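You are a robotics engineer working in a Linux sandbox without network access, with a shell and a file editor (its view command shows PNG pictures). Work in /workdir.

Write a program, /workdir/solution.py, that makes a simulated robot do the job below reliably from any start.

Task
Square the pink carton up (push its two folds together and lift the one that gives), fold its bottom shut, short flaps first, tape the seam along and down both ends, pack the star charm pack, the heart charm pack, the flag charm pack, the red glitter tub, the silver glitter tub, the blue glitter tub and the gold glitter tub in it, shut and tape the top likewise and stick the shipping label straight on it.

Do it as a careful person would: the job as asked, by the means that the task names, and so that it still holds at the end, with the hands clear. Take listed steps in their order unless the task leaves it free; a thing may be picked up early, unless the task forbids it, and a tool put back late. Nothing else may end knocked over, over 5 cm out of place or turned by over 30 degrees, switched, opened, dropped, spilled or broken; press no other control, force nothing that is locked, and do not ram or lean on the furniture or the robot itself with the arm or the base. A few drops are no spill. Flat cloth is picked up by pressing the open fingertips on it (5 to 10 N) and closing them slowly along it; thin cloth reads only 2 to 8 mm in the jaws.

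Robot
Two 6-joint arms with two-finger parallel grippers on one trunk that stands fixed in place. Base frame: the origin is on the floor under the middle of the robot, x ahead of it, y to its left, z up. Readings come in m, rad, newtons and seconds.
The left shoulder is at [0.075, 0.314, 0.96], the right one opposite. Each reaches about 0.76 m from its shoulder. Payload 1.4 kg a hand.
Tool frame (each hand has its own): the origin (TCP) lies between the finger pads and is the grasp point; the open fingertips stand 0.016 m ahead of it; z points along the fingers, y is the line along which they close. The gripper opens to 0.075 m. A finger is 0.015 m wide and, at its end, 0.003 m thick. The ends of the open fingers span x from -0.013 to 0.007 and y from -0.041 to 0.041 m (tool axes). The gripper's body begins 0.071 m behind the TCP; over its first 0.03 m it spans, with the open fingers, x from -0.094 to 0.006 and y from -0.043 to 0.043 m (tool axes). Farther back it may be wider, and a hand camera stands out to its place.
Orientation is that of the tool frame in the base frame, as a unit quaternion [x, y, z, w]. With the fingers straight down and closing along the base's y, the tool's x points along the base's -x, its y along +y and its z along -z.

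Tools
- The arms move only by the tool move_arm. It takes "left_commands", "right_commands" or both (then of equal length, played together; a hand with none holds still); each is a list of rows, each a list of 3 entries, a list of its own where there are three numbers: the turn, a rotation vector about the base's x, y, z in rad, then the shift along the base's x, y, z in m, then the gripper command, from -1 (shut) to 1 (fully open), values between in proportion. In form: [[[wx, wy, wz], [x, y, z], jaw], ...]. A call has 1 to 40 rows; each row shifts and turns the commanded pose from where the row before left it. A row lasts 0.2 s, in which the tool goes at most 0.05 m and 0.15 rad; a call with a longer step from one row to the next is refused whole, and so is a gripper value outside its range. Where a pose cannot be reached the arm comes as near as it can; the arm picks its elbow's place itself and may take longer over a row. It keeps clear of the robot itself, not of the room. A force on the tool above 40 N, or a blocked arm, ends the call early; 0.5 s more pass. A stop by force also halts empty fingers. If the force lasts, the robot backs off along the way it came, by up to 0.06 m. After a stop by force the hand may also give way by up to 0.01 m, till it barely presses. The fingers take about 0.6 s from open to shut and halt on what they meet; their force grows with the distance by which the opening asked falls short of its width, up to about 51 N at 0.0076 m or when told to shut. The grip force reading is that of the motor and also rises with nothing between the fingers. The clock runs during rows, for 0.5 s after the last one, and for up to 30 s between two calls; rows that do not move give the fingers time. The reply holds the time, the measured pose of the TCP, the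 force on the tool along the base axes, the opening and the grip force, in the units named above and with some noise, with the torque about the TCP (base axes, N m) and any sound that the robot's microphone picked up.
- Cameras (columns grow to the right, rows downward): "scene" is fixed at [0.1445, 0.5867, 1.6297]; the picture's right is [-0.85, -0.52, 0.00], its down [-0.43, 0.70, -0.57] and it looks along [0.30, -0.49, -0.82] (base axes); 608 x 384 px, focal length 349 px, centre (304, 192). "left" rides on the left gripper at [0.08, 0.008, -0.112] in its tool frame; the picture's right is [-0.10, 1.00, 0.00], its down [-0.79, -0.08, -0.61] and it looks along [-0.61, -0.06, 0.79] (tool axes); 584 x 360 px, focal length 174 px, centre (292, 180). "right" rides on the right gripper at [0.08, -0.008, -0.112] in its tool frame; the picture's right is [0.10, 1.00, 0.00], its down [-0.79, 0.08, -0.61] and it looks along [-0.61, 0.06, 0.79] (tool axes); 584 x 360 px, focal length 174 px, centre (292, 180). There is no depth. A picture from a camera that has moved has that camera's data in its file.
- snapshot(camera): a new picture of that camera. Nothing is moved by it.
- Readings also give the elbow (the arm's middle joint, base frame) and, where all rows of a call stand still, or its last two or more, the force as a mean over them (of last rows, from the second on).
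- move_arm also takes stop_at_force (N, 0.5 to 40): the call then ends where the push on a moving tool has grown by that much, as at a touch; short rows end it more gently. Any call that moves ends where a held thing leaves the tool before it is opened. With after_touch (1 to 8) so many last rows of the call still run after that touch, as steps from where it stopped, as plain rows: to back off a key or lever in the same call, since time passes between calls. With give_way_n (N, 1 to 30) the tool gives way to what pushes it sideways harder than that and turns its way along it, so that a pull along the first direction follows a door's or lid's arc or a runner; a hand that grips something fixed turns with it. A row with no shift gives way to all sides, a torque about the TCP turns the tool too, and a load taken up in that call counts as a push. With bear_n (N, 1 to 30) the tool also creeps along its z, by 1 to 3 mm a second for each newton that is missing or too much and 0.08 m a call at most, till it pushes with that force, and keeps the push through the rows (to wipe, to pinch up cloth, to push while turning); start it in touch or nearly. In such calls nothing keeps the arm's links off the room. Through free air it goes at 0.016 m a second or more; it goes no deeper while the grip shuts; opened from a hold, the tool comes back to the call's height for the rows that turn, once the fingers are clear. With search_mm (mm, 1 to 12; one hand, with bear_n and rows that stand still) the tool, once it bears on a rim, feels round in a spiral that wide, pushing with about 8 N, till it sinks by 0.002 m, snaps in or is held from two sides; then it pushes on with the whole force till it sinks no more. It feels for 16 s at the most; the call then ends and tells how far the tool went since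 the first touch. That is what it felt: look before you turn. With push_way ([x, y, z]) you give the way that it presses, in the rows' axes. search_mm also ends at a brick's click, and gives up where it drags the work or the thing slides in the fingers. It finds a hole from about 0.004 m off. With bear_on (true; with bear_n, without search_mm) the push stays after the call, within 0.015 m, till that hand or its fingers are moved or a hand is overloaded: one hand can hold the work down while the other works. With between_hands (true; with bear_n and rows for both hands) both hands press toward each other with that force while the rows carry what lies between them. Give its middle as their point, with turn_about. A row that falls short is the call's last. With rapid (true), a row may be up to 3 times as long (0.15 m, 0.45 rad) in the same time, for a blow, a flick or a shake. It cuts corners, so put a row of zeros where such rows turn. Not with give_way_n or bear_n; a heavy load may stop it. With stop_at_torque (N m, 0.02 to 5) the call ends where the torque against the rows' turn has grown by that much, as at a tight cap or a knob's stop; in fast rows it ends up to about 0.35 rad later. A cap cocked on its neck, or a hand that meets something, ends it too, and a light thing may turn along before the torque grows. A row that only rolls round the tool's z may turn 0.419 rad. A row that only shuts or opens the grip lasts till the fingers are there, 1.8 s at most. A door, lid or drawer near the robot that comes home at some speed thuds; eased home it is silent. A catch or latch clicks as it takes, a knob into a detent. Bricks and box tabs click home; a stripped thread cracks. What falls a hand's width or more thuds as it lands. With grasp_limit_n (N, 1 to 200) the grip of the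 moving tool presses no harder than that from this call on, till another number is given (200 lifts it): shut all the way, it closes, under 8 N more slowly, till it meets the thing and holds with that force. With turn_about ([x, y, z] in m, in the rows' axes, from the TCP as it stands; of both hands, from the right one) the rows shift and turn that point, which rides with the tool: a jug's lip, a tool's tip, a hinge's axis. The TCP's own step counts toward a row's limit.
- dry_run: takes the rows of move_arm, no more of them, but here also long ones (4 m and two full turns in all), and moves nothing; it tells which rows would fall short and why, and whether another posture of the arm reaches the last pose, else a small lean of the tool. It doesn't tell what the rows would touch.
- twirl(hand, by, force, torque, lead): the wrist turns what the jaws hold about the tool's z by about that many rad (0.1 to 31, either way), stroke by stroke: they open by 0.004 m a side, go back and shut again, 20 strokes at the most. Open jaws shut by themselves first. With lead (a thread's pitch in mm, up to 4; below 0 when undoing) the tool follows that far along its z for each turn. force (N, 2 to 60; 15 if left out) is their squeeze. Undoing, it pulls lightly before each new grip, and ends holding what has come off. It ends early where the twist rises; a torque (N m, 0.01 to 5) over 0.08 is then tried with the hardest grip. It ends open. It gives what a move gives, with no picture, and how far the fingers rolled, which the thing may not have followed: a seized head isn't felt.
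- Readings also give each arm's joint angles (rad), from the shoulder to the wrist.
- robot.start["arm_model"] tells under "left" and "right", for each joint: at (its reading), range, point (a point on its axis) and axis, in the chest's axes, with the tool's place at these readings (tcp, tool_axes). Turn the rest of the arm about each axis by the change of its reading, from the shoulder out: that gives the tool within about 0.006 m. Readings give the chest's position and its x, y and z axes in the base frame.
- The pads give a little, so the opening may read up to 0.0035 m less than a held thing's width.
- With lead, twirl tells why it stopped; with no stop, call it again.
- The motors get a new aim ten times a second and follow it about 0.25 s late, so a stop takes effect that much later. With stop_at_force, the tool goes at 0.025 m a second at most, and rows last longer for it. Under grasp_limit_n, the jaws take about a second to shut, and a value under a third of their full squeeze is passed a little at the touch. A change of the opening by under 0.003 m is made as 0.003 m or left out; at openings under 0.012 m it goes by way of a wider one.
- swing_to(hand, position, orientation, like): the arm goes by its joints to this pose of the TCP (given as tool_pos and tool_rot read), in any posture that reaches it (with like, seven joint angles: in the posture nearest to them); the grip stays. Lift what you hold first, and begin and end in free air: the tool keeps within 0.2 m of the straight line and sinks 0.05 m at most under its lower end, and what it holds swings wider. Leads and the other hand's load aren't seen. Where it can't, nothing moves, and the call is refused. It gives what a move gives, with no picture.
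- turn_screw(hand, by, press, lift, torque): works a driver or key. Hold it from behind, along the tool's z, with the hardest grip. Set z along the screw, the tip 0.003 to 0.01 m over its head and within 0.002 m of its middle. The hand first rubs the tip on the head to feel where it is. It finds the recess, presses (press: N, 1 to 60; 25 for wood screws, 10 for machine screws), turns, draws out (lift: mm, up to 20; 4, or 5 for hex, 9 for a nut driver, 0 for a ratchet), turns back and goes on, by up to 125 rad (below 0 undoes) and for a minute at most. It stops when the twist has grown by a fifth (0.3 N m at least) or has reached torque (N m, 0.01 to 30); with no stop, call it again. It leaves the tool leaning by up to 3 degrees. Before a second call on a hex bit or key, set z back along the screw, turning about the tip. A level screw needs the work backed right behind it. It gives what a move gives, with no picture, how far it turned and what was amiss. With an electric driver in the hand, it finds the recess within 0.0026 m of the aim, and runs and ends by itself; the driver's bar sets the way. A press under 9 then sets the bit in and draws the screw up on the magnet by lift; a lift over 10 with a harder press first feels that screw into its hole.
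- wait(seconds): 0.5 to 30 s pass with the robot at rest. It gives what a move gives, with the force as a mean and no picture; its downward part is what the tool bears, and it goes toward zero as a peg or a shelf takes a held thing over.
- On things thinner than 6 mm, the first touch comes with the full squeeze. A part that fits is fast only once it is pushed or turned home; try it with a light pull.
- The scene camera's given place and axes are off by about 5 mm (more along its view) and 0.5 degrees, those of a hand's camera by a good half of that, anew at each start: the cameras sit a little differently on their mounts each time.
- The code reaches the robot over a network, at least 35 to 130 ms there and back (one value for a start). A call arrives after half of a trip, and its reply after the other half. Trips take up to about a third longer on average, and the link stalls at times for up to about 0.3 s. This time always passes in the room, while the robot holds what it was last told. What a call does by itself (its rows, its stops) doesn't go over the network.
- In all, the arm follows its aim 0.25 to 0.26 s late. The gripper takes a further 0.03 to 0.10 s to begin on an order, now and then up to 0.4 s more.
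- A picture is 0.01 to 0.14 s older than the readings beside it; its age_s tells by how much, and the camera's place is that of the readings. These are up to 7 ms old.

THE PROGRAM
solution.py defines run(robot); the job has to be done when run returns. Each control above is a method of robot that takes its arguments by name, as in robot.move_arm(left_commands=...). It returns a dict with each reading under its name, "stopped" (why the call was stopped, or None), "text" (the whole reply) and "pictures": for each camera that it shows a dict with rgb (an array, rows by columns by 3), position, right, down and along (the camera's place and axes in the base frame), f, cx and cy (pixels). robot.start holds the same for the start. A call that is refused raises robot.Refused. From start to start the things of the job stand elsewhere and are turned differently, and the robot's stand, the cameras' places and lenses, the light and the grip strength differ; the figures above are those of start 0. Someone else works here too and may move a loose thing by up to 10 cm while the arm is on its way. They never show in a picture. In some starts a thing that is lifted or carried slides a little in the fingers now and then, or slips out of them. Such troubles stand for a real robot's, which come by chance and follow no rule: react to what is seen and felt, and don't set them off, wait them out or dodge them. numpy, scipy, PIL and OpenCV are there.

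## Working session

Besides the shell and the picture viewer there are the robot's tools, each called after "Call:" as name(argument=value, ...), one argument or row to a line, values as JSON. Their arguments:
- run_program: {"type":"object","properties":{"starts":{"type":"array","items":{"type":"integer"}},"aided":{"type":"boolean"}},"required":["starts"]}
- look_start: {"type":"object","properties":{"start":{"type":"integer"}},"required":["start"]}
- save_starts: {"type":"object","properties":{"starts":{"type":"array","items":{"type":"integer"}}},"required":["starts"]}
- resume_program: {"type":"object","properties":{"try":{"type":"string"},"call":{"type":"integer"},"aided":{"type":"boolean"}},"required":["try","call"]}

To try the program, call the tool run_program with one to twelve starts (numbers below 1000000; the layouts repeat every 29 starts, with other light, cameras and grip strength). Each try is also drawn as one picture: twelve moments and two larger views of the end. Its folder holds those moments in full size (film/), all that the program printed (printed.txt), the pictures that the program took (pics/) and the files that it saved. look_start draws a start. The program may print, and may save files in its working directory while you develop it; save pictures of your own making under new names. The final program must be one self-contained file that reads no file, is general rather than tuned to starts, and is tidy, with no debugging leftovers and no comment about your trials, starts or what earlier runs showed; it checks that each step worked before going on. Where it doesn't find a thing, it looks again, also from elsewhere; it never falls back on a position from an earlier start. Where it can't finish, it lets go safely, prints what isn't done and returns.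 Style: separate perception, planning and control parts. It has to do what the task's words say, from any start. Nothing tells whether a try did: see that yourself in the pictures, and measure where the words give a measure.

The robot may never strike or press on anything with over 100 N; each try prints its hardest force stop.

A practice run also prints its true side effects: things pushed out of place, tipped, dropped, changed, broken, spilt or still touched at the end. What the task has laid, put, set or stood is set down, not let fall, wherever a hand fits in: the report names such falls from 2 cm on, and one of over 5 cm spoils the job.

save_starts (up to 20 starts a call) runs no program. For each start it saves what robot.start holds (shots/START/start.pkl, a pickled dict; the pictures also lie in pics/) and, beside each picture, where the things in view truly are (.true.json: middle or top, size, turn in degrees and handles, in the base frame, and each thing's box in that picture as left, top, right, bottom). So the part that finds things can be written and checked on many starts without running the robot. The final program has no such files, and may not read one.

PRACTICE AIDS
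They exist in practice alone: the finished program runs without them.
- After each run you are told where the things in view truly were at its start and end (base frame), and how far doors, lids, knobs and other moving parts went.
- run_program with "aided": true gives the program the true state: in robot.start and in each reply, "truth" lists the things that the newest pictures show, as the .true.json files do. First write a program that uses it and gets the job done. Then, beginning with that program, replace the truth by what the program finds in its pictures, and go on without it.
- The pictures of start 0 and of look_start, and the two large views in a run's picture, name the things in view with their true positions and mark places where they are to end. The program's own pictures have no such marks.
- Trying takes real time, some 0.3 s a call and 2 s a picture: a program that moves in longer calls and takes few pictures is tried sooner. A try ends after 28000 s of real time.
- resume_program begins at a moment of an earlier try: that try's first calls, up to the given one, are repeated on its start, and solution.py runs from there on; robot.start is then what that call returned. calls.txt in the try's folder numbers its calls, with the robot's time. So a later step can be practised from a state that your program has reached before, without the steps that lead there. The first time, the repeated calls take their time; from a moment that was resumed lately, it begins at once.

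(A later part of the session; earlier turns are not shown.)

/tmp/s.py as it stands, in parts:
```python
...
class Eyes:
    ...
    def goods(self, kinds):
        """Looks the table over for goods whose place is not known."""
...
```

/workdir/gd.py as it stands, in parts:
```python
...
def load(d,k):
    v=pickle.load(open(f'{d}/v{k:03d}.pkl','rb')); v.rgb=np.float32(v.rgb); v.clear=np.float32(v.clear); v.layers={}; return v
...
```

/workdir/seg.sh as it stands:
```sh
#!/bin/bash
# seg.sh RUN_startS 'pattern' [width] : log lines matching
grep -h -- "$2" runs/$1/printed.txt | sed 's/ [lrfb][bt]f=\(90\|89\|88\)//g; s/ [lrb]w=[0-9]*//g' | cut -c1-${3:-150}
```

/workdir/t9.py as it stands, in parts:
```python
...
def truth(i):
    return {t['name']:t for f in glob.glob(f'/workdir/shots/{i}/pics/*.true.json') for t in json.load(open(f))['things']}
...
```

```bash
cd /workdir; for s in 0 7 20; do ./seg.sh 059_start$s 'square:' 200 | head -16; done; grep -n "^== \|^## " runs/059_start24/printed.txt | head -20
```

```text
[153] square:36 l(343,244,830) e(1,0,-3) F(3,0,-2) w0 r(300,-419,981) e(0,1,1) F(2,-2,1) w50 | C(515,-90,742) y-95 t0
[158] square:39 l(506,45,774) e(0,0,1) F(-2,1,2) w0 r(451,-352,788) e(-1,0,2) F(-1,0,2) w50 | C(515,-90,742) y-95 t0
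[159] square:40 l(499,46,752) e(-6,0,2) F(-3,7,17) w0 r(450,-351,768) e(-2,1,6) F(-1,-7,14) w49 | C(515,-90,742) y-95 t0
[161] square:44 l(499,47,753) e(0,1,0) F(-1,2,12) w0 r(452,-338,769) e(-2,-10,-2) F(-1,-11,11) w50 | C(515,-90,742) y-95 t0
[162] square:45 l(498,45,752) e(-1,-1,0) F(-4,11,13) w0 r(453,-322,772) e(-1,6,1) F(0,-5,2) w50 | C(518,-75,742) y-95 t0
[163] square:49 l(497,45,752) e(-1,-1,-1) F(2,18,11) w0 r(454,-319,771) e(0,3,-1) F(0,-21,0) w51 | C(519,-74,742) y-95 t0
[164] square:52 l(497,45,752) e(-1,-1,-1) F(-2,19,11) w0 r(462,-316,795) e(7,2,-3) F(0,-18,0) w51 | C(521,-74,742) y-94 t0
[166] square:52 l(497,45,752) e(0,0,0) F(-4,12,9) w0 r(464,-303,836) e(7,-2,-5) F(1,-11,1) w50 | C(521,-74,742) y-93 t0
[167] square:52 l(498,46,753) e(0,0,1) F(1,6,10) w0 r(465,-238,882) e(-1,-3,-7) F(1,-3,-1) w50 | C(518,-75,748) y-95 t3
[169] square:52 l(498,46,753) e(0,0,0) F(-4,7,10) w0 r(469,-167,891) e(-3,5,3) F(4,-3,3) w50 | C(519,-76,744) y-95 t2
[170] square:52 l(498,46,753) e(0,0,0) F(-3,8,10) w0 r(473,-146,888) e(-1,2,0) F(-1,-4,4) w50 | C(517,-82,744) y-94 t1
[171] square:53 r(475,-134,880) e(-1,-4,-4) F(-5,-3,3) w50 | C(518,-96,747) y-93 t3
[172] square:55 l(510,125,828) e(5,0,-5) F(0,0,-3) w0 | C(519,-93,742) y-94 t0
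[174] square:56 r(471,-81,857) e(-10,-8,2) F(-6,-15,19) w50 | C(519,-80,745) y-96 t3 fbf=4
[176] square:57 r(473,-218,922) e(5,-2,-3) F(-1,1,-2) w50 | C(521,-93,742) y-94 t0
[179] square:36 l(335,-161,953) e(-1,2,-6) F(2,-3,0) w0 r(315,-406,959) e(0,-1,0) F(2,-2,0) w50 |
[183] square:39 l(410,-87,775) e(0,0,3) F(-2,1,2) w0 r(417,-487,789) e(-2,1,3) F(0,1,1) w50 | C(413,-220,742) y-86 t0
[185] square:40 l(404,-85,750) e(-7,3,0) F(-10,15,25) w0 r(419,-486,767) e(-1,2,4) F(2,-6,9) w49 | C(413,-220,742) y-86 t0
[186] square:44 l(404,-84,751) e(0,0,1) F(-2,6,16) w0 r(417,-462,768) e(0,2,-1) F(3,-3,2) w50 | C(412,-211,742) y-85 t0
[188] square:45 l(403,-85,751) e(-1,-1,1) F(-5,15,16) w0 r(418,-457,769) e(1,7,1) F(-3,0,1) w50 | C(411,-205,742) y-85 t0
[189] square:49 l(402,-85,750) e(-1,0,-1) F(-4,21,14) w0 r(419,-455,767) e(2,2,-2) F(0,-17,1) w51 | C(412,-205,742) y-85 t0
[190] square:52 l(402,-85,751) e(-1,0,0) F(-7,23,10) w0 r(424,-453,788) e(7,1,-8) F(2,-17,-1) w51 | C(413,-205,742) y-84 t0
[192] square:52 l(403,-86,751) e(0,-1,0) F(-1,12,10) w0 r(423,-440,830) e(7,-5,-8) F(1,-9,0) w50 | C(413,-205,742) y-84 t0
[194] square:52 l(403,-86,751) e(0,-1,0) F(-4,10,13) w0 r(416,-374,879) e(2,-3,-7) F(4,-6,0) w50 | C(415,-206,745) y-87 t2
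[195] square:52 l(403,-86,752) e(0,-1,0) F(0,6,11) w0 r(409,-300,888) e(-2,6,3) F(4,-4,4) w50 | C(413,-207,743) y-88 t1
[196] square:52 l(404,-86,752) e(1,-1,1) F(0,6,10) w0 r(410,-282,883) e(0,1,-2) F(2,-5,3) w50 | C(418,-224,746) y-86 t2
[197] square:53 r(408,-270,876) e(0,-5,-6) F(4,-6,2) w50 | C(418,-235,750) y-87 t4
[199] square:55 l(402,-9,830) e(5,-3,-1) F(3,-1,-2) w0 | C(418,-229,742) y-87 t0
[201] square:56 r(398,-214,855) e(-8,-6,3) F(-2,-17,26) w50 | C(410,-208,742) y-88 t0
[203] square:57 r(421,-355,919) e(7,-3,-3) F(-4,2,-1) w50 | C(417,-215,742) y-86 t0
[153] square:36 l(461,44,830) e(1,-1,-3) F(0,0,-3) w0 r(300,-420,980) e(0,0,0) F(0,0,0) w50 | C(536,-272,742) y-87 t0
[157] square:39 l(502,-137,769) e(-4,3,-4) F(-4,3,2) w0 r(499,-531,781) e(-5,4,-2) F(-6,5,0) w50 | C(536,-272,742) y-87 t0
[158] square:40 l(498,-137,750) e(-9,3,-1) F(-10,14,21) w0 r(502,-530,766) e(-2,4,6) F(2,-7,10) w50 | C(536,-272,742) y-87 t0
[160] square:44 l(497,-137,750) e(0,0,1) F(-1,4,16) w0 r(503,-517,766) e(-1,-6,-2) F(2,-8,5) w50 | C(536,-272,742) y-87 t0
[161] square:45 l(495,-137,750) e(-2,0,1) F(-8,16,16) w0 r(503,-501,768) e(0,10,0) F(1,-5,2) w50 | C(538,-254,742) y-89 t0
## TROUBLE call 120 t=161 square the carton up: the fingers missed the carton's folds ['square:48', 'expect:18']
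[175] square:36 l(441,-170,928) e(-3,0,-2) F(-5,5,-1) w0 r(439,-444,958) e(-1,-2,0) F(-4,4,-1) w50 | C(537,-253,742) y-89 t0
[179] square:39 l(512,-120,773) e(-1,0,0) F(0,0,2) w0 r(494,-517,789) e(-2,1,4) F(-1,0,1) w50 | C(537,-253,742) y-89 t0
[180] square:40 l(507,-119,750) e(-6,2,0) F(-4,8,18) w0 r(496,-515,767) e(0,2,6) F(-2,0,8) w50 | C(537,-253,742) y-89 t0
[182] square:44 l(507,-119,751) e(0,0,0) F(-3,7,16) w0 r(496,-502,767) e(0,-9,-1) F(2,-9,6) w50 | C(537,-253,742) y-89 t0
[183] square:45 l(505,-120,750) e(-2,-1,0) F(-7,16,15) w0 r(495,-485,769) e(-1,8,1) F(2,-5,0) w50 | C(537,-237,742) y-91 t0
[184] square:49 l(504,-121,749) e(-1,-1,-1) F(-6,25,16) w0 r(497,-482,766) e(0,2,-2) F(1,-22,2) w51 | C(537,-237,742) y-91 t0
[185] square:52 l(504,-122,750) e(-1,-2,0) F(1,19,11) w0 r(503,-481,789) e(7,1,-6) F(3,-18,-2) w51 | C(540,-237,742) y-90 t0
[187] square:52 l(506,-121,751) e(0,-1,1) F(2,10,12) w0 r(503,-468,832) e(7,-4,-6) F(-1,-7,0) w51 | C(540,-237,742) y-90 t0
[188] square:52 l(506,-121,751) e(1,-1,1) F(2,5,12) w0 r(501,-408,877) e(4,-6,-7) F(4,-9,3) w50 | C(540,-238,742) y-90 t0
[190] square:52 l(507,-121,751) e(1,-1,0) F(-4,9,13) w0 r(494,-330,889) e(-2,8,5) F(4,-5,5) w51 | C(540,-239,744) y-90 t2
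4:== 1 find the things: t=83.6 call 45
6:== 2 lay the gun aside: t=84.7 call 46
69:== 3 make room: t=174.2 call 122
88:== 4 square the carton up: t=204.8 call 161
102:## TROUBLE call 176 t=229 stand it bottom up: the carton is not seen as it should be ['stand:79', 'carton:64', 'expect:18']
119:## TROUBLE call 185 t=240 stand it bottom up: the carton is not seen as it should be ['recover:68', 'carton_anew:76', 'carton:64', 'expect:18']
136:## TROUBLE call 194 t=251 stand it bottom up: the carton is not seen as it should be ['recover:68', 'carton_anew:76', 'carton:64', 'expect:18']
```

```bash
cd /workdir; sed -n 70,104p runs/059_start24/printed.txt | cut -c1-190; ls runs/059_start24/*.pkl | tr '\n' ' ' | sed 's#runs/059_start24/##g' | cut -c1-900; cat v2.py
```

```text
[176] square:36 l(300,420,980) e(0,0,0) F(0,1,0) w0 r(500,164,829) e(-1,1,-3) F(7,7,-2) w50 | 
   carton [31, 32, 33] (501,-233) y-92 l88 f(0,5,1,4) a0.90 n256 err(-2,2,0) 0.4 | C(503,-235,742) y-92 t0 bw=178
[182] square:39 l(484,-97,772) e(-1,2,-1) F(-4,2,2) w0 r(448,-494,787) e(-4,4,1) F(-2,0,1) w50 | C(503,-235,742) y-92 t0 bw=178
[183] square:40 l(478,-97,752) e(-7,2,2) F(-6,11,22) w0 r(451,-497,767) e(0,2,5) F(-1,-2,9) w50 | C(503,-235,742) y-92 t0 bw=178
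[185] square:44 l(478,-97,753) e(0,0,1) F(-1,5,16) w0 r(452,-483,768) e(-1,-9,-2) F(0,-9,6) w50 | C(503,-235,742) y-92 t0 bw=178
[186] square:45 l(477,-99,753) e(-1,-1,1) F(0,12,15) w0 r(451,-466,770) e(-1,8,1) F(2,-6,1) w50 | C(507,-218,742) y-94 t0 bw=178
[187] square:49 l(476,-99,753) e(-1,-1,0) F(-2,23,12) w0 r(452,-464,767) e(-1,2,-3) F(-2,-20,4) w51 | C(507,-218,742) y-94 t0 bw=178
[188] square:52 l(476,-99,753) e(-1,-1,0) F(1,17,11) w0 r(458,-462,788) e(5,0,-8) F(1,-17,-1) w51 | C(509,-218,742) y-93 t0 bw=170 lw=10 rw=10
[190] square:52 l(477,-99,754) e(0,-1,1) F(0,14,10) w0 r(462,-450,831) e(8,-5,-9) F(0,-10,0) w51 | C(510,-218,742) y-92 t0 bw=154 lw=26 rw=26
[192] square:52 l(477,-99,753) e(0,-1,0) F(0,8,12) w0 r(461,-384,879) e(2,-4,-7) F(5,-8,-1) w50 | C(507,-219,745) y-93 t2 bw=122 lw=58 rw=58
[193] square:52 l(477,-99,753) e(0,-1,0) F(0,7,13) w0 r(460,-311,889) e(-2,5,4) F(4,-5,3) w50 | C(506,-220,744) y-93 t2 bw=83 lw=97 rw=97
[194] square:52 l(477,-99,754) e(0,-1,1) F(2,8,12) w0 r(463,-292,885) e(0,0,-1) F(3,-6,2) w49 | C(508,-234,745) y-92 t2 bw=67 lbf=3 lw=113 rw=113
[195] square:53 r(460,-280,876) e(-3,-6,-7) F(2,-8,3) w49 | C(507,-248,750) y-93 t4 bw=54 lw=126 rw=126
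[197] square:55 l(483,-22,831) e(3,-4,-2) F(4,-2,-1) w0 | C(508,-240,742) y-93 t0 bw=59 lw=121 rw=121
[198] square:56 r(458,-223,855) e(-8,-6,3) F(-3,-11,21) w50 | C(504,-223,742) y-94 t0 bw=45 lw=135 rw=135
[200] square:57 r(467,-365,919) e(6,-4,-4) F(-4,3,0) w49 | C(515,-234,742) y-91 t0 bw=100 lw=80 rw=80
   carton [34, 35, 36] (514,-232) y-91 l11 f(-1,1,-1,1) a0.90 n244 err(-1,1,0) 0.3 | C(515,-233,742) y-91 t0 bw=101 lw=79 rw=79

== 4 square the carton up: t=204.8 call 161
   carton [37, 38] (514,-229) y-91 l11 f(-1,2,-2,1) a0.91 n164 err(-1,4,0) 0.4 | C(515,-233,742) y-91 t0 bw=101 lw=79 rw=79
[210] stand:68 r(409,-261,892) e(-5,-2,-1) F(-2,0,-1) w75 | 
[212] stand:69 r(425,-258,938) e(13,1,9) F(0,0,-2) w3 | 
[213] grip:28 r(425,-258,938) e(13,1,9) F(0,0,-2) w3 | 
[215] stand:75 r(412,-260,1027) e(0,-1,-1) F(0,-1,-4) w3 | 
[220] stand:76 r(430,-173,1024) e(-7,-2,-4) F(5,2,0) w3 | 
[222] stand:77 r(413,-170,982) e(4,3,3) F(2,1,3) w3 | 
[224] let_go:34 r(411,-171,981) e(1,1,2) F(-1,0,-2) w38 | 
[224] let_go:35 r(402,-171,1019) e(3,2,1) F(-1,0,-2) w38 | 
   carton [39, 40, 41] (518,-163) y-82 l14 f(19,-38,2,1) a0.29 n75 err(15,6,-32) 4.2 | C(579,-176,899) y94 t104 bbf=-14 bw=101 lw=79 rw=79
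   carton [39, 40, 41] (528,-164) y-85 l13 f(27,-34,8,-3) a0.33 n87 err(25,2,-32) 1.2 | C(579,-176,899) y94 t104 bbf=-14 bw=101 lw=79 rw=79
     left=52     right=-46     near=-44     far=2   carton [39, 40, 41] (528,-164) y-84 l13 f(53,-48,-45,-1) a0.33 n101 err(25,3,-32) 2.1 | C(579,-176,899) y94 t104 bbf=-14 bw=101 lw=79 rw=7
     left=52     right=-44     near=-36     far=1
## TROUBLE call 176 t=229 stand it bottom up: the carton is not seen as it should be ['stand:79', 'carton:64', 'expect:18']
Trying again: the carton is not seen as it should be.
[231] back_off:45 l(397,7,1111) e(2,-3,1) F(-3,2,-4) w75 r(377,-269,1146) e(4,0,1) F(-2,1,-4) w38 | 
ck_01_83.60.pkl ck_02_84.70.pkl ck_03_174.20.pkl ck_04_204.80.pkl fit000.pkl fit031.pkl fit034.pkl fit037.pkl fit039.pkl fit042.pkl fit045.pkl fit048.pkl fit051.pkl v021.pkl v022.pkl v023.pkl v024.pkl v025.pkl v026.pkl v027.pkl v028.pkl v029.pkl v030.pkl v031.pkl v032.pkl v033.pkl v034.pkl v035.pkl v036.pkl v037.pkl v038.pkl v039.pkl v040.pkl v041.pkl v042.pkl v043.pkl v044.pkl v045.pkl v046.pkl v047.pkl v048.pkl v049.pkl v050.pkl v051.pkl v052.pkl v053.pkl 
"""python3 v2.py cols zoom RUN_startS:k ..: saved views cropped round the carton"""
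import sys,glob,pickle; sys.path.insert(0,'/workdir/prog')
from z_job import *
cols,S=int(sys.argv[1]),int(sys.argv[2]); ims=[]
for a in sys.argv[3:]:
    r,k=a.split(':'); k=int(k); d=f'/workdir/runs/{r}'; v=pickle.load(open(f'{d}/v{k:03d}.pkl','rb'))
    f=[j for j in range(k,0,-1) if glob.glob(f'{d}/fit{j:03d}.pkl')]
    c=pickle.load(open(f'{d}/fit{f[0]:03d}.pkl','rb'))[2]
    p=v.project(np.vstack(c.parts())); m=(p.min(0)+p.max(0))/2; h=max(np.ptp(p,axis=0))*0.62
    M=np.float32([[S/2/h,0,S/2-m[0]*S/2/h],[0,S/2/h,S/2-m[1]*S/2/h]]); im=cv2.warpAffine(v.rgb,M,(S,S),flags=cv2.INTER_CUBIC)
    if v.camera!='scene': im=im[::-1,::-1].copy()
    cv2.putText(im,a[4:],(4,16),0,0.5,(0,255,0),1); ims.append(im)
while len(ims)%cols: ims.append(ims[0]*0)
cv2.imwrite('/workdir/v/a.png',np.vstack([np.hstack(ims[i:i+cols]) for i in range(0,len(ims),cols)])[...,::-1])
```

View /workdir/runs/059_start24/film.png

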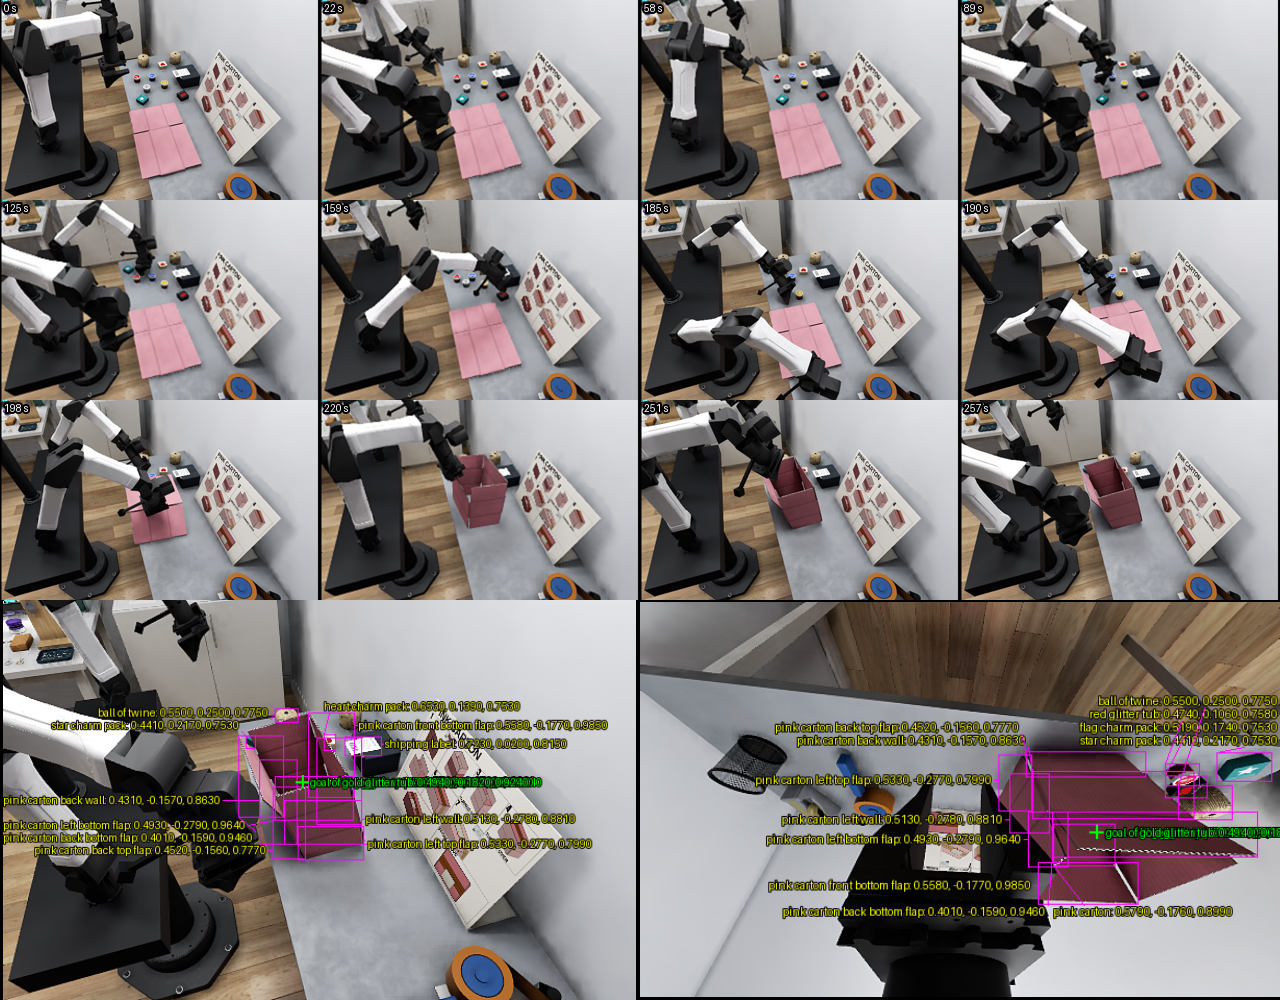

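```bash
cd /workdir; sed -n 1,69p runs/059_start24/printed.txt | grep -v '^\[' | cut -c1-170; python3 - <<'E'
import sys,pickle; sys.path.insert(0,'prog')
from z_job import *
import glob
for f in sorted(glob.glob('runs/059_start24/ck_*')):
    c=pickle.load(open(f,'rb')); print(f[-18:], {k.name[:5]:np.round(t.place*1e3).astype(int).tolist() for k,t in c['scene'].goods.items()})
    print('     truth', {k[:5]:[int(x*1e3) for x in t['centre']] for k,t in c['truth'].items() if 'tub' in k or 'pack' in k})
for k in (21,22,23,24,25,26,27,28,29,30,31,34,37,39):
    v=pickle.load(open(f'runs/059_start24/v{k:03d}.pkl','rb')); print(k,v.camera,v.step,v.truth.get('gold glitter tub',{}).get('centre'))
E
```

```text
   carton [0] (504,-236) y-92 l88 f(0,0,0,0) a0.96 n114  | 
   shipping label [0, 0, 0] (715,22) s0.96 None

== 1 find the things: t=83.6 call 45

== 2 lay the gun aside: t=84.7 call 46
   silver glitter tub [21] (505,7) s0.59 err(-5,3) 0 z0.758 t0
   silver glitter tub [21] (409,-53) s0.67 err(-101,-57) 0 z0.758 t0
   silver glitter tub [22] (514,170) s0.97 err(-3,3) 0 z0.758 t0
   star charm pack [23] (464,-67) s0.95 err(-3,1) 0 z0.753 t0
   star charm pack [24] (437,219) s0.93 err(-4,2) 0 z0.753 t0
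   silver glitter tub [25] (513,168) s0.96 err(-4,1) 0 z0.758 t0
   silver glitter tub [26] (513,47) s0.92 err(-4,-1) 0 z0.758 t0
   heart charm pack [27] (658,197) s0.95 err(-6,0) 0 z0.753 t0
   heart charm pack [28] (645,139) s0.93 err(-8,0) 0 z0.753 t0
   flag charm pack [29] (683,-106) s0.90 err(-6,-2) -1 z0.753 t0
   flag charm pack [30] (517,175) s0.87 err(-2,1) -1 z0.753 t0

== 3 make room: t=174.2 call 122
24/ck_01_83.60.pkl {'star ': [463, -68], 'heart': [657, 198], 'flag ': [681, -102], 'red g': [472, 107], 'blue ': [562, 94], 'gold ': [614, 12], 'silve': [507, 6]}
     truth {'star ': [467, -68, 753], 'heart': [664, 197, 753], 'flag ': [689, -104, 753], 'red g': [474, 106, 758], 'silve': [510, 4, 758], 'blue ': [566, 92, 758], 'gold ': [618, 8, 758]}
24/ck_02_84.70.pkl {'star ': [463, -68], 'heart': [657, 198], 'flag ': [681, -102], 'red g': [472, 107], 'blue ': [562, 94], 'gold ': [614, 12], 'silve': [507, 6]}
     truth {'star ': [467, -68, 753], 'heart': [664, 197, 753], 'flag ': [689, -104, 753], 'red g': [474, 106, 758], 'silve': [510, 4, 758], 'blue ': [566, 92, 758], 'gold ': [618, 8, 758]}
4/ck_03_174.20.pkl {'red g': [472, 107], 'blue ': [562, 94], 'gold ': [614, 12], 'star ': [437, 219], 'silve': [513, 47], 'heart': [645, 139], 'flag ': [517, 175]}
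     truth {'star ': [441, 217, 753], 'heart': [653, 139, 753], 'flag ': [519, 174, 753], 'red g': [474, 106, 758], 'silve': [517, 48, 758], 'blue ': [566, 92, 758], 'gold ': [618, 8, 758]}
4/ck_04_204.80.pkl {'red g': [472, 107], 'blue ': [562, 94], 'gold ': [614, 12], 'star ': [437, 219], 'silve': [513, 47], 'heart': [645, 139], 'flag ': [517, 175]}
     truth {'star ': [441, 217, 753], 'heart': [653, 139, 753], 'flag ': [519, 174, 753], 'red g': [474, 106, 758], 'silve': [517, 48, 758], 'blue ': [566, 92, 758], 'gold ': [565, -59, 758]}
21 left make room [0.618, 0.008, 0.758]
22 left make room [0.618, 0.008, 0.758]
23 left make room [0.618, 0.008, 0.758]
24 left make room [0.618, 0.008, 0.758]
25 left make room [0.618, 0.008, 0.758]
26 left make room [0.618, 0.008, 0.758]
27 left make room [0.618, 0.008, 0.758]
28 left make room [0.618, 0.008, 0.758]
29 right make room [0.618, 0.008, 0.758]
30 right make room [0.618, 0.008, 0.758]
31 scene square the carton up [0.564, -0.068, 0.758]
34 scene square the carton up [0.565, -0.059, 0.758]
37 scene stand it bottom up [0.565, -0.059, 0.758]
39 scene stand it bottom up [0.598, -0.046, 0.758]
```

```bash
cd /workdir; python3 - <<'E'
import sys,pickle; sys.path.insert(0,'prog')
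from z_job import *
import glob
for d in sorted(glob.glob('runs/05[2-9]_start*')):
    said=set(); n=0
    for f in sorted(glob.glob(d+'/ck_*')):
        try: c=pickle.load(open(f,'rb'))
        except Exception as e: continue
        n+=1
        for k,t in c['scene'].goods.items():
            tr=c['truth'].get(k.name)
            if tr and np.linalg.norm(t.place-tr['centre'][:2])>0.02 and k not in said:
                said.add(k); print(d,f.split('/')[-1],k.name,np.round(t.place*1e3),tr['centre'],tr.get('tilt'))
    print(d[5:],n,end='; ')
E
grep -l "has moved\|not where" runs/05*/printed.txt; grep -h "err(" runs/05[89]*/printed.txt | grep -E "gun \[" | awk '{print $5}' | sort | uniq -c | sort -k2 | awk '{print $2}' | grep -E "[0-9]{2}" | head
```

```text
052_start10 3; 053_start10 8; 054_start10 0; 055_start10 0; 056_start10 1; 057_start10 3; 058_start10 0; 058_start14 0; 058_start16 0; 058_start18 0; 058_start2 0; 058_start22 0; 058_start24 0; 058_start25 0; 058_start27 0; 058_start28 0; 058_start4 0; 058_start7 0; runs/059_start0 ck_04_180.80.pkl heart charm pack [429. 275.] [0.406, 0.326, 0.753] 0
059_start0 26; 059_start1 6; 059_start14 20; 059_start18 3; 059_start19 21; 059_start20 22; 059_start22 22; runs/059_start24 ck_04_204.80.pkl gold glitter tub [614.  12.] [0.565, -0.059, 0.758] 0
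059_start24 4; 059_start28 3; 059_start6 3; 059_start7 26; 059_start8 6; runs/058_start14/printed.txt
runs/058_start22/printed.txt
runs/058_start27/printed.txt
(319,-685,769)
(329,-728,769)
(360,-720,769)
(377,-705,769)
(379,-705,769)
(386,-697,769)
(411,-736,769)
(415,-695,769)
(430,-686,769)
(544,-698,769)
```

```bash
cd /workdir; grep -l "fold_short_flaps.*[rl][tb]f=" runs/*/printed.txt | tail; for s in 0 7 19; do echo "-- $s"; awk '/== 19 /,/== 20 /' runs/059_start$s/printed.txt | cut -c1-200 | tail -12; done
```

```text
runs/041_start10/printed.txt
runs/043_start10/printed.txt
runs/053_start10/printed.txt
-- 0
[903] fold_short_flaps:109 l(466,-57,902) e(-1,2,1) F(-4,6,2) w0 r(477,-214,904) e(-1,0,0) F(4,-3,3) w0 | 
[904] fold_short_flaps:109 l(468,-71,888) e(-1,1,0) F(-5,6,2) w0 r(475,-201,889) e(0,1,0) F(3,-2,3) w0 | 
[905] fold_short_flaps:109 l(470,-78,873) e(-1,0,-1) F(-5,6,3) w0 r(473,-195,875) e(-1,0,1) F(2,-1,2) w0 | 
[906] fold_short_flaps:109 l(470,-80,857) e(-1,1,-2) F(-7,11,3) w0 r(475,-195,862) e(2,-3,3) F(1,-8,6) w0 | 
[906] fold_short_flaps:109 l(470,-79,842) e(-1,3,-1) F(-2,4,2) w0 r(477,-193,848) e(4,-1,4) F(-1,-6,9) w0 | 
[907] fold_short_flaps:109 l(471,-78,827) e(0,-1,0) F(-1,3,1) w0 r(478,-190,832) e(4,7,4) F(0,-4,7) w0 | 
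[908] fold_short_flaps:109 l(474,-81,822) e(5,-10,7) F(1,0,4) w0 r(475,-195,817) e(-1,8,0) F(0,2,3) w0 | 
[911] fold_short_flaps:111 l(455,-5,921) e(1,1,-5) F(4,-4,0) w0 r(492,-270,930) e(1,-1,2) F(-5,0,-1) w0 | 
   carton [134, 135, 136] (458,-142) y-80 l-2 f(3,-12,73,74) a0.80 n236 err(-1,-1,1) -0.2 | C(534,-124,792) y-80 t90 bbf=90 btf=-16 bw=92 lbf=90 ltf=63 lw=88 rbf=90 rtf=65 rw=88
     left=-0     right=-17     near=61     far=64   carton [134, 135, 136] (459,-142) y-80 l-3 f(2,-12,61,64) a0.77 n234 err(0,-1,1) -0.2 | C(534,-124,792) y-80 t90 bbf=90 btf=-16 bw=92 lbf=90 ltf=63 
     left=1     right=-17     near=61     far=64
== 20 fold the top's short flaps: t=914.2 call 772
-- 7
[1001] fold_short_flaps:109 l(452,-69,902) e(-2,3,0) F(-2,5,2) w0 r(470,-227,903) e(-1,-2,0) F(4,-3,0) w0 | 
[1002] fold_short_flaps:109 l(456,-84,887) e(-1,0,-1) F(-6,7,2) w0 r(467,-215,890) e(-1,-1,1) F(5,-4,1) w0 | 
[1002] fold_short_flaps:109 l(457,-91,874) e(-1,0,0) F(-8,10,5) w0 r(468,-208,877) e(2,-1,3) F(2,-6,5) w0 | 
[1003] fold_short_flaps:109 l(456,-91,858) e(-2,3,0) F(-5,6,6) w0 r(474,-208,863) e(9,-4,4) F(3,-8,5) w0 | 
[1004] fold_short_flaps:109 l(456,-91,840) e(-3,3,-3) F(-6,8,8) w0 r(475,-208,846) e(10,-4,2) F(4,-10,3) w0 | 
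[1005] fold_short_flaps:109 l(456,-90,826) e(-2,-1,-1) F(-6,8,6) w0 r(472,-207,830) e(5,1,2) F(6,-7,4) w0 | 
[1006] fold_short_flaps:109 l(459,-92,819) e(2,-9,4) F(-4,4,4) w0 r(463,-204,817) e(-5,10,0) F(2,-2,2) w0 | 
[1009] fold_short_flaps:111 l(441,-17,922) e(-1,1,-4) F(4,-4,0) w0 r(489,-282,929) e(6,-2,1) F(-5,1,-1) w0 | 
   carton [140, 141, 142] (449,-156) y-79 l-2 f(3,-11,74,74) a0.77 n258 err(-2,-1,1) -1.1 | C(526,-138,792) y-78 t90 btf=-17 bw=92 lbf=90 ltf=63 lw=88 rbf=90 rtf=64 rw=88
     left=2     right=-18     near=64     far=64   carton [140, 141, 142] (450,-156) y-79 l-2 f(3,-12,64,64) a0.76 n262 err(-1,-1,1) -1.1 | C(526,-138,792) y-78 t90 btf=-17 bw=92 lbf=90 ltf=63 lw=88 r
     left=4     right=-18     near=64     far=66
== 20 fold the top's short flaps: t=1012.3 call 817
-- 19
[989] fold_short_flaps:109 l(515,-87,902) e(1,1,1) F(-6,9,1) w0 r(526,-242,903) e(-2,-1,0) F(4,-3,3) w0 | 
[990] fold_short_flaps:109 l(516,-99,890) e(0,1,2) F(-5,8,0) w0 r(525,-229,889) e(-1,0,0) F(4,-3,3) w0 | 
[991] fold_short_flaps:109 l(517,-107,876) e(0,0,1) F(-7,9,2) w0 r(523,-222,874) e(-2,1,-1) F(4,-3,3) w0 | 
[992] fold_short_flaps:109 l(518,-110,862) e(0,0,3) F(-6,9,7) w0 r(530,-223,863) e(5,-4,4) F(2,-6,3) w0 | 
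[993] fold_short_flaps:109 l(517,-111,843) e(-1,-1,0) F(-3,7,8) w0 r(532,-224,846) e(8,-4,3) F(2,-9,2) w0 | 
[994] fold_short_flaps:109 l(515,-110,827) e(-2,-4,0) F(-5,4,6) w0 r(529,-222,830) e(4,2,1) F(3,-6,2) w0 | 
[995] fold_short_flaps:109 l(516,-107,812) e(0,-7,-3) F(3,-4,0) w0 r(523,-218,819) e(-3,12,2) F(-2,1,3) w0 | 
[998] fold_short_flaps:111 l(502,-29,922) e(-2,4,-4) F(7,-5,0) w0 r(539,-296,926) e(1,0,-2) F(-7,1,-2) w0 | 
   carton [154, 155, 156] (509,-169) y-80 l-0 f(4,-12,74,74) a0.75 n222 err(-2,0,1) -0.3 | C(586,-155,792) y-80 t90 bbf=90 btf=-17 bw=90 lbf=90 ltf=66 lw=90 rbf=90 rtf=63 rw=90
     left=2     right=-18     near=64     far=62   carton [154, 155, 156] (509,-169) y-80 l-0 f(4,-13,64,63) a0.76 n225 err(-1,-1,1) -0.3 | C(586,-155,792) y-80 t90 bbf=90 btf=-17 bw=90 lbf=90 ltf=66 
     left=2     right=-18     near=64     far=62
== 20 fold the top's short flaps: t=1001.0 call 846
```

```bash
cd /workdir; grep "fold_short_flaps" runs/053_start10/printed.txt | cut -c1-220 | tail -14; echo; for s in 0 1 7; do awk '/== 5 /,/== 6 /' runs/059_start$s/printed.txt | cut -c1-200 | grep -v "carton \[" | tail -8; done; grep -n "STIFFNESS\|FLEX\|EFFORT" prog/a_geometry.py
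```

```text
[908] fold_short_flaps:86 l(502,-8,908) e(5,-3,5) F(-5,3,1) w0 r(533,-337,899) e(0,-1,-4) F(7,-1,1) w0 | C(579,-160,792) y-82 t90 ltf=-26 lw=88 rbf=90 rtf=-27 rw=88
[909] fold_short_flaps:89 l(502,-23,913) e(2,1,1) F(-3,4,-1) w0 r(530,-314,913) e(1,1,-1) F(6,-3,1) w0 | C(579,-160,793) y-82 t90 btf=-16 ltf=-19 lw=88 rtf=-14 rw=88
[910] fold_short_flaps:89 l(504,-38,917) e(0,3,0) F(-4,6,1) w0 r(526,-300,918) e(0,-2,-1) F(6,-2,1) w0 | C(579,-161,792) y-82 t90 btf=-16 ltf=-8 lw=88 rtf=-3 rw=88
[911] fold_short_flaps:89 l(502,-56,913) e(-4,3,-4) F(-5,7,0) w0 r(525,-282,919) e(2,-2,0) F(7,-2,1) w0 | C(579,-161,792) y-82 t90 btf=-16 ltf=7 lw=88 rtf=11 rw=88
[912] fold_short_flaps:89 l(509,-76,911) e(-1,1,-1) F(-6,7,0) w0 r(518,-264,914) e(-2,-1,0) F(6,-3,1) w0 | C(579,-161,792) y-82 t90 btf=-16 ltf=25 lw=88 rtf=27 rw=88
[914] fold_short_flaps:89 l(512,-92,900) e(-1,1,-1) F(-6,8,2) w0 r(516,-248,904) e(-1,-1,0) F(5,-3,1) w0 | C(579,-161,792) y-82 t90 btf=-16 ltf=41 lw=88 rtf=42 rw=88
[915] fold_short_flaps:89 l(513,-104,887) e(-1,0,-1) F(-7,8,2) w0 r(515,-236,890) e(-1,-1,1) F(3,-3,2) w0 | C(579,-161,792) y-82 t90 btf=-16 ltf=56 lw=88 rtf=58 rw=88
[916] fold_short_flaps:89 l(514,-110,875) e(-1,1,1) F(0,2,5) w0 r(513,-227,875) e(-1,0,1) F(2,-3,2) w0 | C(579,-161,792) y-82 t90 btf=-16 bw=92 ltf=70 lw=88 rtf=72 rw=88
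[917] fold_short_flaps:89 l(515,-112,857) e(-1,2,-2) F(-2,5,5) w0 r(516,-227,863) e(2,-3,4) F(0,-7,5) w0 | C(579,-161,792) y-82 t90 btf=-16 lbf=90 ltf=90 lw=88 rtf=84 rw=88
[918] fold_short_flaps:89 l(516,-112,840) e(-1,3,-3) F(-2,5,4) w0 r(517,-226,846) e(3,-2,2) F(-1,-7,5) w0 | C(579,-161,792) y-82 t90 lbf=90 ltf=107 lw=88 rbf=90 rtf=101 rw=88
[919] fold_short_flaps:89 l(518,-112,824) e(2,-2,-3) F(2,-1,1) w0 r(517,-223,830) e(3,6,2) F(1,-3,5) w0 | C(579,-160,792) y-82 t90 lbf=90 ltf=121 lw=88 rbf=90 rtf=115 rw=88
[920] fold_short_flaps:89 l(517,-112,816) e(3,-8,1) F(6,-6,0) w0 r(515,-225,819) e(-1,10,2) F(-1,2,4) w0 | C(579,-160,792) y-82 t90 fbf=90 lbf=90 ltf=127 lw=88 rbf=90 rtf=122 rw=88
[922] fold_short_flaps:91 l(503,-35,920) e(0,2,-6) F(5,-4,0) w0 r(529,-304,928) e(2,-2,0) F(-6,1,-1) w0 | C(579,-160,792) y-82 t90 btf=-16 ltf=67 lw=88 rtf=63 rw=88

[250] fold_short_flaps:109 l(498,-124,929) e(4,3,-4) F(6,0,3) w0 r(493,-235,931) e(1,-1,-2) F(-1,-7,6) w0 | 
[251] fold_short_flaps:109 l(491,-124,917) e(-3,2,0) F(2,4,4) w0 r(490,-235,917) e(-2,0,-1) F(-1,-7,6) w0 | 
[252] fold_short_flaps:109 l(489,-128,900) e(-5,-6,-1) F(-1,5,1) w0 r(486,-235,898) e(-5,4,-4) F(-1,-3,3) w0 | 
[252] fold_short_flaps:109 l(492,-122,888) e(-3,-6,-2) F(-1,0,0) w0 r(491,-236,892) e(1,9,1) F(-1,2,3) w0 | 
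[253] fold_short_flaps:109 l(494,-115,881) e(-3,-4,-1) F(5,-8,1) w0 r(489,-243,885) e(0,7,1) F(0,2,4) w0 | 
[256] fold_short_flaps:111 l(511,-52,999) e(3,-2,-1) F(7,-5,2) w0 r(479,-313,1000) e(2,-2,-2) F(0,0,-2) w0 | 
     left=1     right=-20     near=68     far=68
== 6 fold the bottom's short flaps: t=259.8 call 204
[264] fold_short_flaps:109 l(540,-130,937) e(6,-2,4) F(-6,9,1) w0 r(536,-237,936) e(2,-1,2) F(-1,-4,5) w0 | 
[265] fold_short_flaps:109 l(536,-132,919) e(3,-3,2) F(-5,11,2) w0 r(534,-237,915) e(1,0,-3) F(-1,-6,5) w0 | 
[266] fold_short_flaps:109 l(532,-131,904) e(-2,-6,3) F(0,4,6) w0 r(531,-237,901) e(-1,4,-2) F(1,-4,1) w0 | 
[267] fold_short_flaps:109 l(532,-126,889) e(-3,-8,0) F(-1,0,4) w0 r(531,-238,892) e(-1,9,1) F(0,-1,3) w0 | 
[268] fold_short_flaps:109 l(529,-112,872) e(-7,1,-10) F(7,-7,1) w0 r(531,-246,885) e(-1,7,1) F(0,3,2) w0 | 
[271] fold_short_flaps:111 l(544,-51,999) e(1,0,0) F(-2,1,-2) w0 r(526,-315,1000) e(1,0,-1) F(-1,1,-3) w0 | 
     left=2     right=-20     near=70     far=67
== 6 fold the bottom's short flaps: t=275.4 call 204
[279] fold_short_flaps:109 l(497,-120,933) e(4,3,0) F(2,4,6) w0 r(488,-234,935) e(3,-4,1) F(-2,-8,7) w0 | 
[280] fold_short_flaps:109 l(491,-120,912) e(-2,4,-5) F(5,3,5) w0 r(482,-235,914) e(-3,-4,-4) F(0,-7,4) w0 | 
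[281] fold_short_flaps:109 l(491,-122,899) e(-3,-2,-2) F(4,1,4) w0 r(481,-234,900) e(-3,1,-2) F(1,-5,4) w0 | 
[282] fold_short_flaps:109 l(493,-121,891) e(-2,-8,1) F(5,-4,2) w0 r(482,-233,891) e(-1,8,0) F(2,-1,2) w0 | 
[283] fold_short_flaps:109 l(494,-111,881) e(-2,-4,-1) F(5,-7,1) w0 r(484,-237,886) e(2,9,2) F(-1,1,2) w0 | 
[286] fold_short_flaps:111 l(508,-47,997) e(2,-1,-4) F(6,-5,2) w0 r(474,-310,1001) e(3,-2,-1) F(0,1,-3) w0 | 
     left=4     right=-22     near=70     far=68
== 6 fold the bottom's short flaps: t=289.5 call 221
132:    STIFFNESS = vec(320, 320, 320, 16, 14, 10.5)
133:    FLEX = vec(0, 0, 0, 0.009, 0.011, 0.018)
134:    EFFORT = vec(7, 7, 7, 2.2, 1.8, 0.8)
175:        return self.FLEX * self.torques(q, vec(-0.03, 0, -0.09), -9.5 * Z)
```

```bash
cd /workdir; cat prog/a_geometry.py | grep -v '^$' | sed -n 8,175p
```

```text
import numpy as np
# ---------------------------------------------------------------------------------------------------------------------
# Geometry and kinematics. Lengths are in metres; angles are in degrees, except joint values and rotation vectors.
# ---------------------------------------------------------------------------------------------------------------------
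HANDS = ("left", "right")
SIDE = {"left": 1.0, "right": -1.0}
OTHER = {"left": "right", "right": "left"}
X, Y, Z = np.eye(3)
DOWN = np.diag([-1.0, 1.0, -1.0])
TABLE = 0.74
def vec(*values):
    return np.array(values, float)
def unit(v):
    return np.asarray(v, float) / np.linalg.norm(v)
def sin(angle):
    return np.sin(np.radians(angle))
def cos(angle):
    return np.cos(np.radians(angle))
def bearing(v):
    return np.degrees(np.arctan2(v[1], v[0]))
def wrap(angle, period=360.0):
    return (angle + period / 2) % period - period / 2
def matrix(turn):
    return cv2.Rodrigues(np.asarray(turn, float))[0]
def rot(axis, angle):
    return matrix(np.asarray(axis, float) * np.radians(angle))
def rotvec(R):
    skew = vec(R[2, 1] - R[1, 2], R[0, 2] - R[2, 0], R[1, 0] - R[0, 1]) / 2
    return skew if np.trace(R) > 2.9999 else cv2.Rodrigues(np.ascontiguousarray(R))[0].ravel()
def frame(p=(0, 0, 0), R=None):
    T = np.eye(4)
    T[:3, 3] = p
    if R is not None:
        T[:3, :3] = R
    return T
def twist(values):
    """The small displacement given by a shift and a rotation vector."""
    return frame(values[:3], matrix(values[3:]))
def upright(place, yaw, height=TABLE):
    return frame((place[0], place[1], height), rot(Z, yaw))
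def inv(T):
    return frame(-T[:3, :3].T @ T[:3, 3], T[:3, :3].T)
def apply(T, points):
    return np.asarray(points, float) @ T[:3, :3].T + T[:3, 3]
def shifted(T, shift):
    return frame(T[:3, 3] + shift, T[:3, :3])
def backed(T, distance):
    """A tool's pose drawn back along its own z."""
    return shifted(T, -distance * T[:3, 2])
def axes(z, x=None, y=None):
    """The orientation with its z exactly and its x or y as nearly as given."""
    z = unit(z)
    x = np.cross(y, z) if x is None else np.asarray(x, float)
    x = unit(x - np.dot(x, z) * z)
    return np.column_stack([x, np.cross(z, x), z])
def pointing(yaw=0.0, pitch=0.0, roll=0.0, spin=0.0):
    """A tool's orientation: pitched forward from straight down, leant to the left by roll, turned to a yaw."""
    return rot(Z, yaw) @ rot(Y, -pitch) @ rot(X, roll) @ DOWN @ rot(Z, spin)
def blend(A, B, s):
    return frame(A[:3, 3] + s * (B[:3, 3] - A[:3, 3]), matrix(s * rotvec(B[:3, :3] @ A[:3, :3].T)) @ A[:3, :3])
def gap(A, B):
    """Distance and angle (rad) between two poses."""
    return np.linalg.norm(B[:3, 3] - A[:3, 3]), np.linalg.norm(rotvec(B[:3, :3] @ A[:3, :3].T))
def block(low, high):
    return np.array(list(itertools.product(*zip(low, high))), float)
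def drum(centre, radius, low, high, corners=24):
    around = np.linspace(0, 360, corners, endpoint=False)
    return np.array([(centre[0] + radius * cos(a), centre[1] + radius * sin(a), z) for z in (low, high) for a in around])
class Arm:
    """Closed-form kinematics of one arm; joint values as the robot reads them, without the fixed third."""
    LOW = vec(-2.583, -1.536, 0.035, -1.536, 0.035, -2.059)
    HIGH = vec(3.019, 2.059, 3.054, 1.536, 3.107, 2.059)
    UPPER, FORE, FORE_TILT = 0.264, np.hypot(0.245, 0.06), np.arctan2(0.06, 0.245)
    WRIST, TCP = 0.074, vec(0.044, 0.0, 0.1663)
    STIFFNESS = vec(320, 320, 320, 16, 14, 10.5)
    FLEX = vec(0, 0, 0, 0.009, 0.011, 0.018)
    EFFORT = vec(7, 7, 7, 2.2, 1.8, 0.8)
    AHEAD = np.array([[0.0, 0, 1], [0, 1, 0], [-1, 0, 0]])
    def __init__(self, hand):
        self.sign = -SIDE[hand]
        self.base = vec(0.06, 0.3 * SIDE[hand], 0.96)
    def links(self, q):
        """Shoulder, elbow, wrist pitch and wrist centre points, and the tool's pose."""
        R = matrix(Z * self.sign * q[0])
        shoulder = self.base + R @ (0.02 * X)
        R = R @ matrix(Y * q[1])
        elbow = shoulder + R @ (self.UPPER * Z)
        R = R @ matrix(Y * (q[2] - np.pi / 2))
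        pitch = elbow + R @ vec(0.245, 0, 0.06)
        R = R @ matrix(Y * q[3])
        centre = pitch + R @ (self.WRIST * X)
        R = R @ matrix(Z * self.sign * (np.pi / 2 - q[4])) @ matrix(X * self.sign * q[5]) @ self.AHEAD
        return shoulder, elbow, pitch, centre, frame(centre + R @ self.TCP, R)
    def pose(self, q):
        return self.links(q)[-1]
    def outreach(self, q):
        """How far the wrist is in front of the first joint's axis, over which that joint would have to spin round."""
        return (self.links(q)[3] - self.base) @ vec(np.cos(q[0]), np.sin(self.sign * q[0]), 0)
    def jacobian(self, q):
        shoulder, elbow, pitch, centre, T = self.links(q)
        level = vec(-np.sin(self.sign * q[0]), np.cos(q[0]), 0)
        wrist = np.cross(level, unit(centre - pitch))
        pivots = np.array([self.base, shoulder, elbow, pitch, centre, centre])
        turns = np.array([self.sign * Z, level, level, level, self.sign * wrist, self.sign * T[:3, 2]])
        return np.hstack([np.cross(turns, T[:3, 3] - pivots), turns]).T
    def torques(self, q, point, force):
        """The joint torques of a force at a point of the tool."""
        return self.jacobian(q).T @ np.r_[force, np.cross(self.pose(q)[:3, :3] @ point, force)]
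    def sag(self, q):
        """How far the wrist bends under the hand's own weight, unseen by the motors."""
        return self.FLEX * self.torques(q, vec(-0.03, 0, -0.09), -9.5 * Z)
    def solve(self, T):
        """Joint values for a pose and the least room (rad) they have to their ends; negative if out of reach."""
        R = T[:3, :3]
        w = T[:3, 3] - R @ self.TCP - self.base
        heading = np.arctan2(w[1], w[0])
        M = matrix(-heading * Z) @ R @ self.AHEAD.T
        pitch = np.arctan2(-M[2, 0], M[0, 0])
        yaw = np.arcsin(min(1.0, max(-1.0, M[1, 0])))
        roll = np.arctan2(-M[1, 2], M[1, 1])
        if pitch < -np.pi / 2:
            pitch += 2 * np.pi
        r = np.hypot(w[0], w[1]) - 0.02 - self.WRIST * np.cos(pitch)
        h = w[2] + self.WRIST * np.sin(pitch)
        cosine = (r * r + h * h - self.UPPER ** 2 - self.FORE ** 2) / (2 * self.UPPER * self.FORE)
        bend = np.arccos(min(1.0, max(-1.0, cosine)))
        q2 = np.arctan2(r, h) - np.arctan2(self.FORE * np.sin(bend), self.UPPER + self.FORE * np.cos(bend))
        q3 = bend + self.FORE_TILT
        q = vec(self.sign * heading, q2, q3, pitch - q2 - q3 + np.pi / 2, np.pi / 2 - self.sign * yaw, self.sign * roll)
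        room = min((q - self.LOW).min(), (self.HIGH - q).min(), bend - 0.1)
        return q, (room if cosine < 1 else 0.9 - cosine)
    def displaced(self, T, change):
        """The pose that the tool has when the joints differ by this much from those that give T."""
        q = self.solve(T)[0]
        return self.pose(q + change) @ inv(self.pose(q)) @ T
ARMS = {hand: Arm(hand) for hand in HANDS}
@dataclass
class Bias:
    """How the truth differs from an arm's readings: joint offsets, a shift, and the camera's place on the tool."""
    arm: Arm
    mount: np.ndarray
    offsets: np.ndarray
    shift: np.ndarray
    def true(self, read, change=0.0):
        q = self.arm.solve(read)[0]
        return shifted(self.arm.displaced(read, self.offsets + self.arm.sag(q) + change), self.shift)
    def read(self, true, change=0.0):
        T = shifted(true, -self.shift)
        return self.arm.displaced(T, change - self.offsets - self.arm.sag(self.arm.solve(T)[0]))
```

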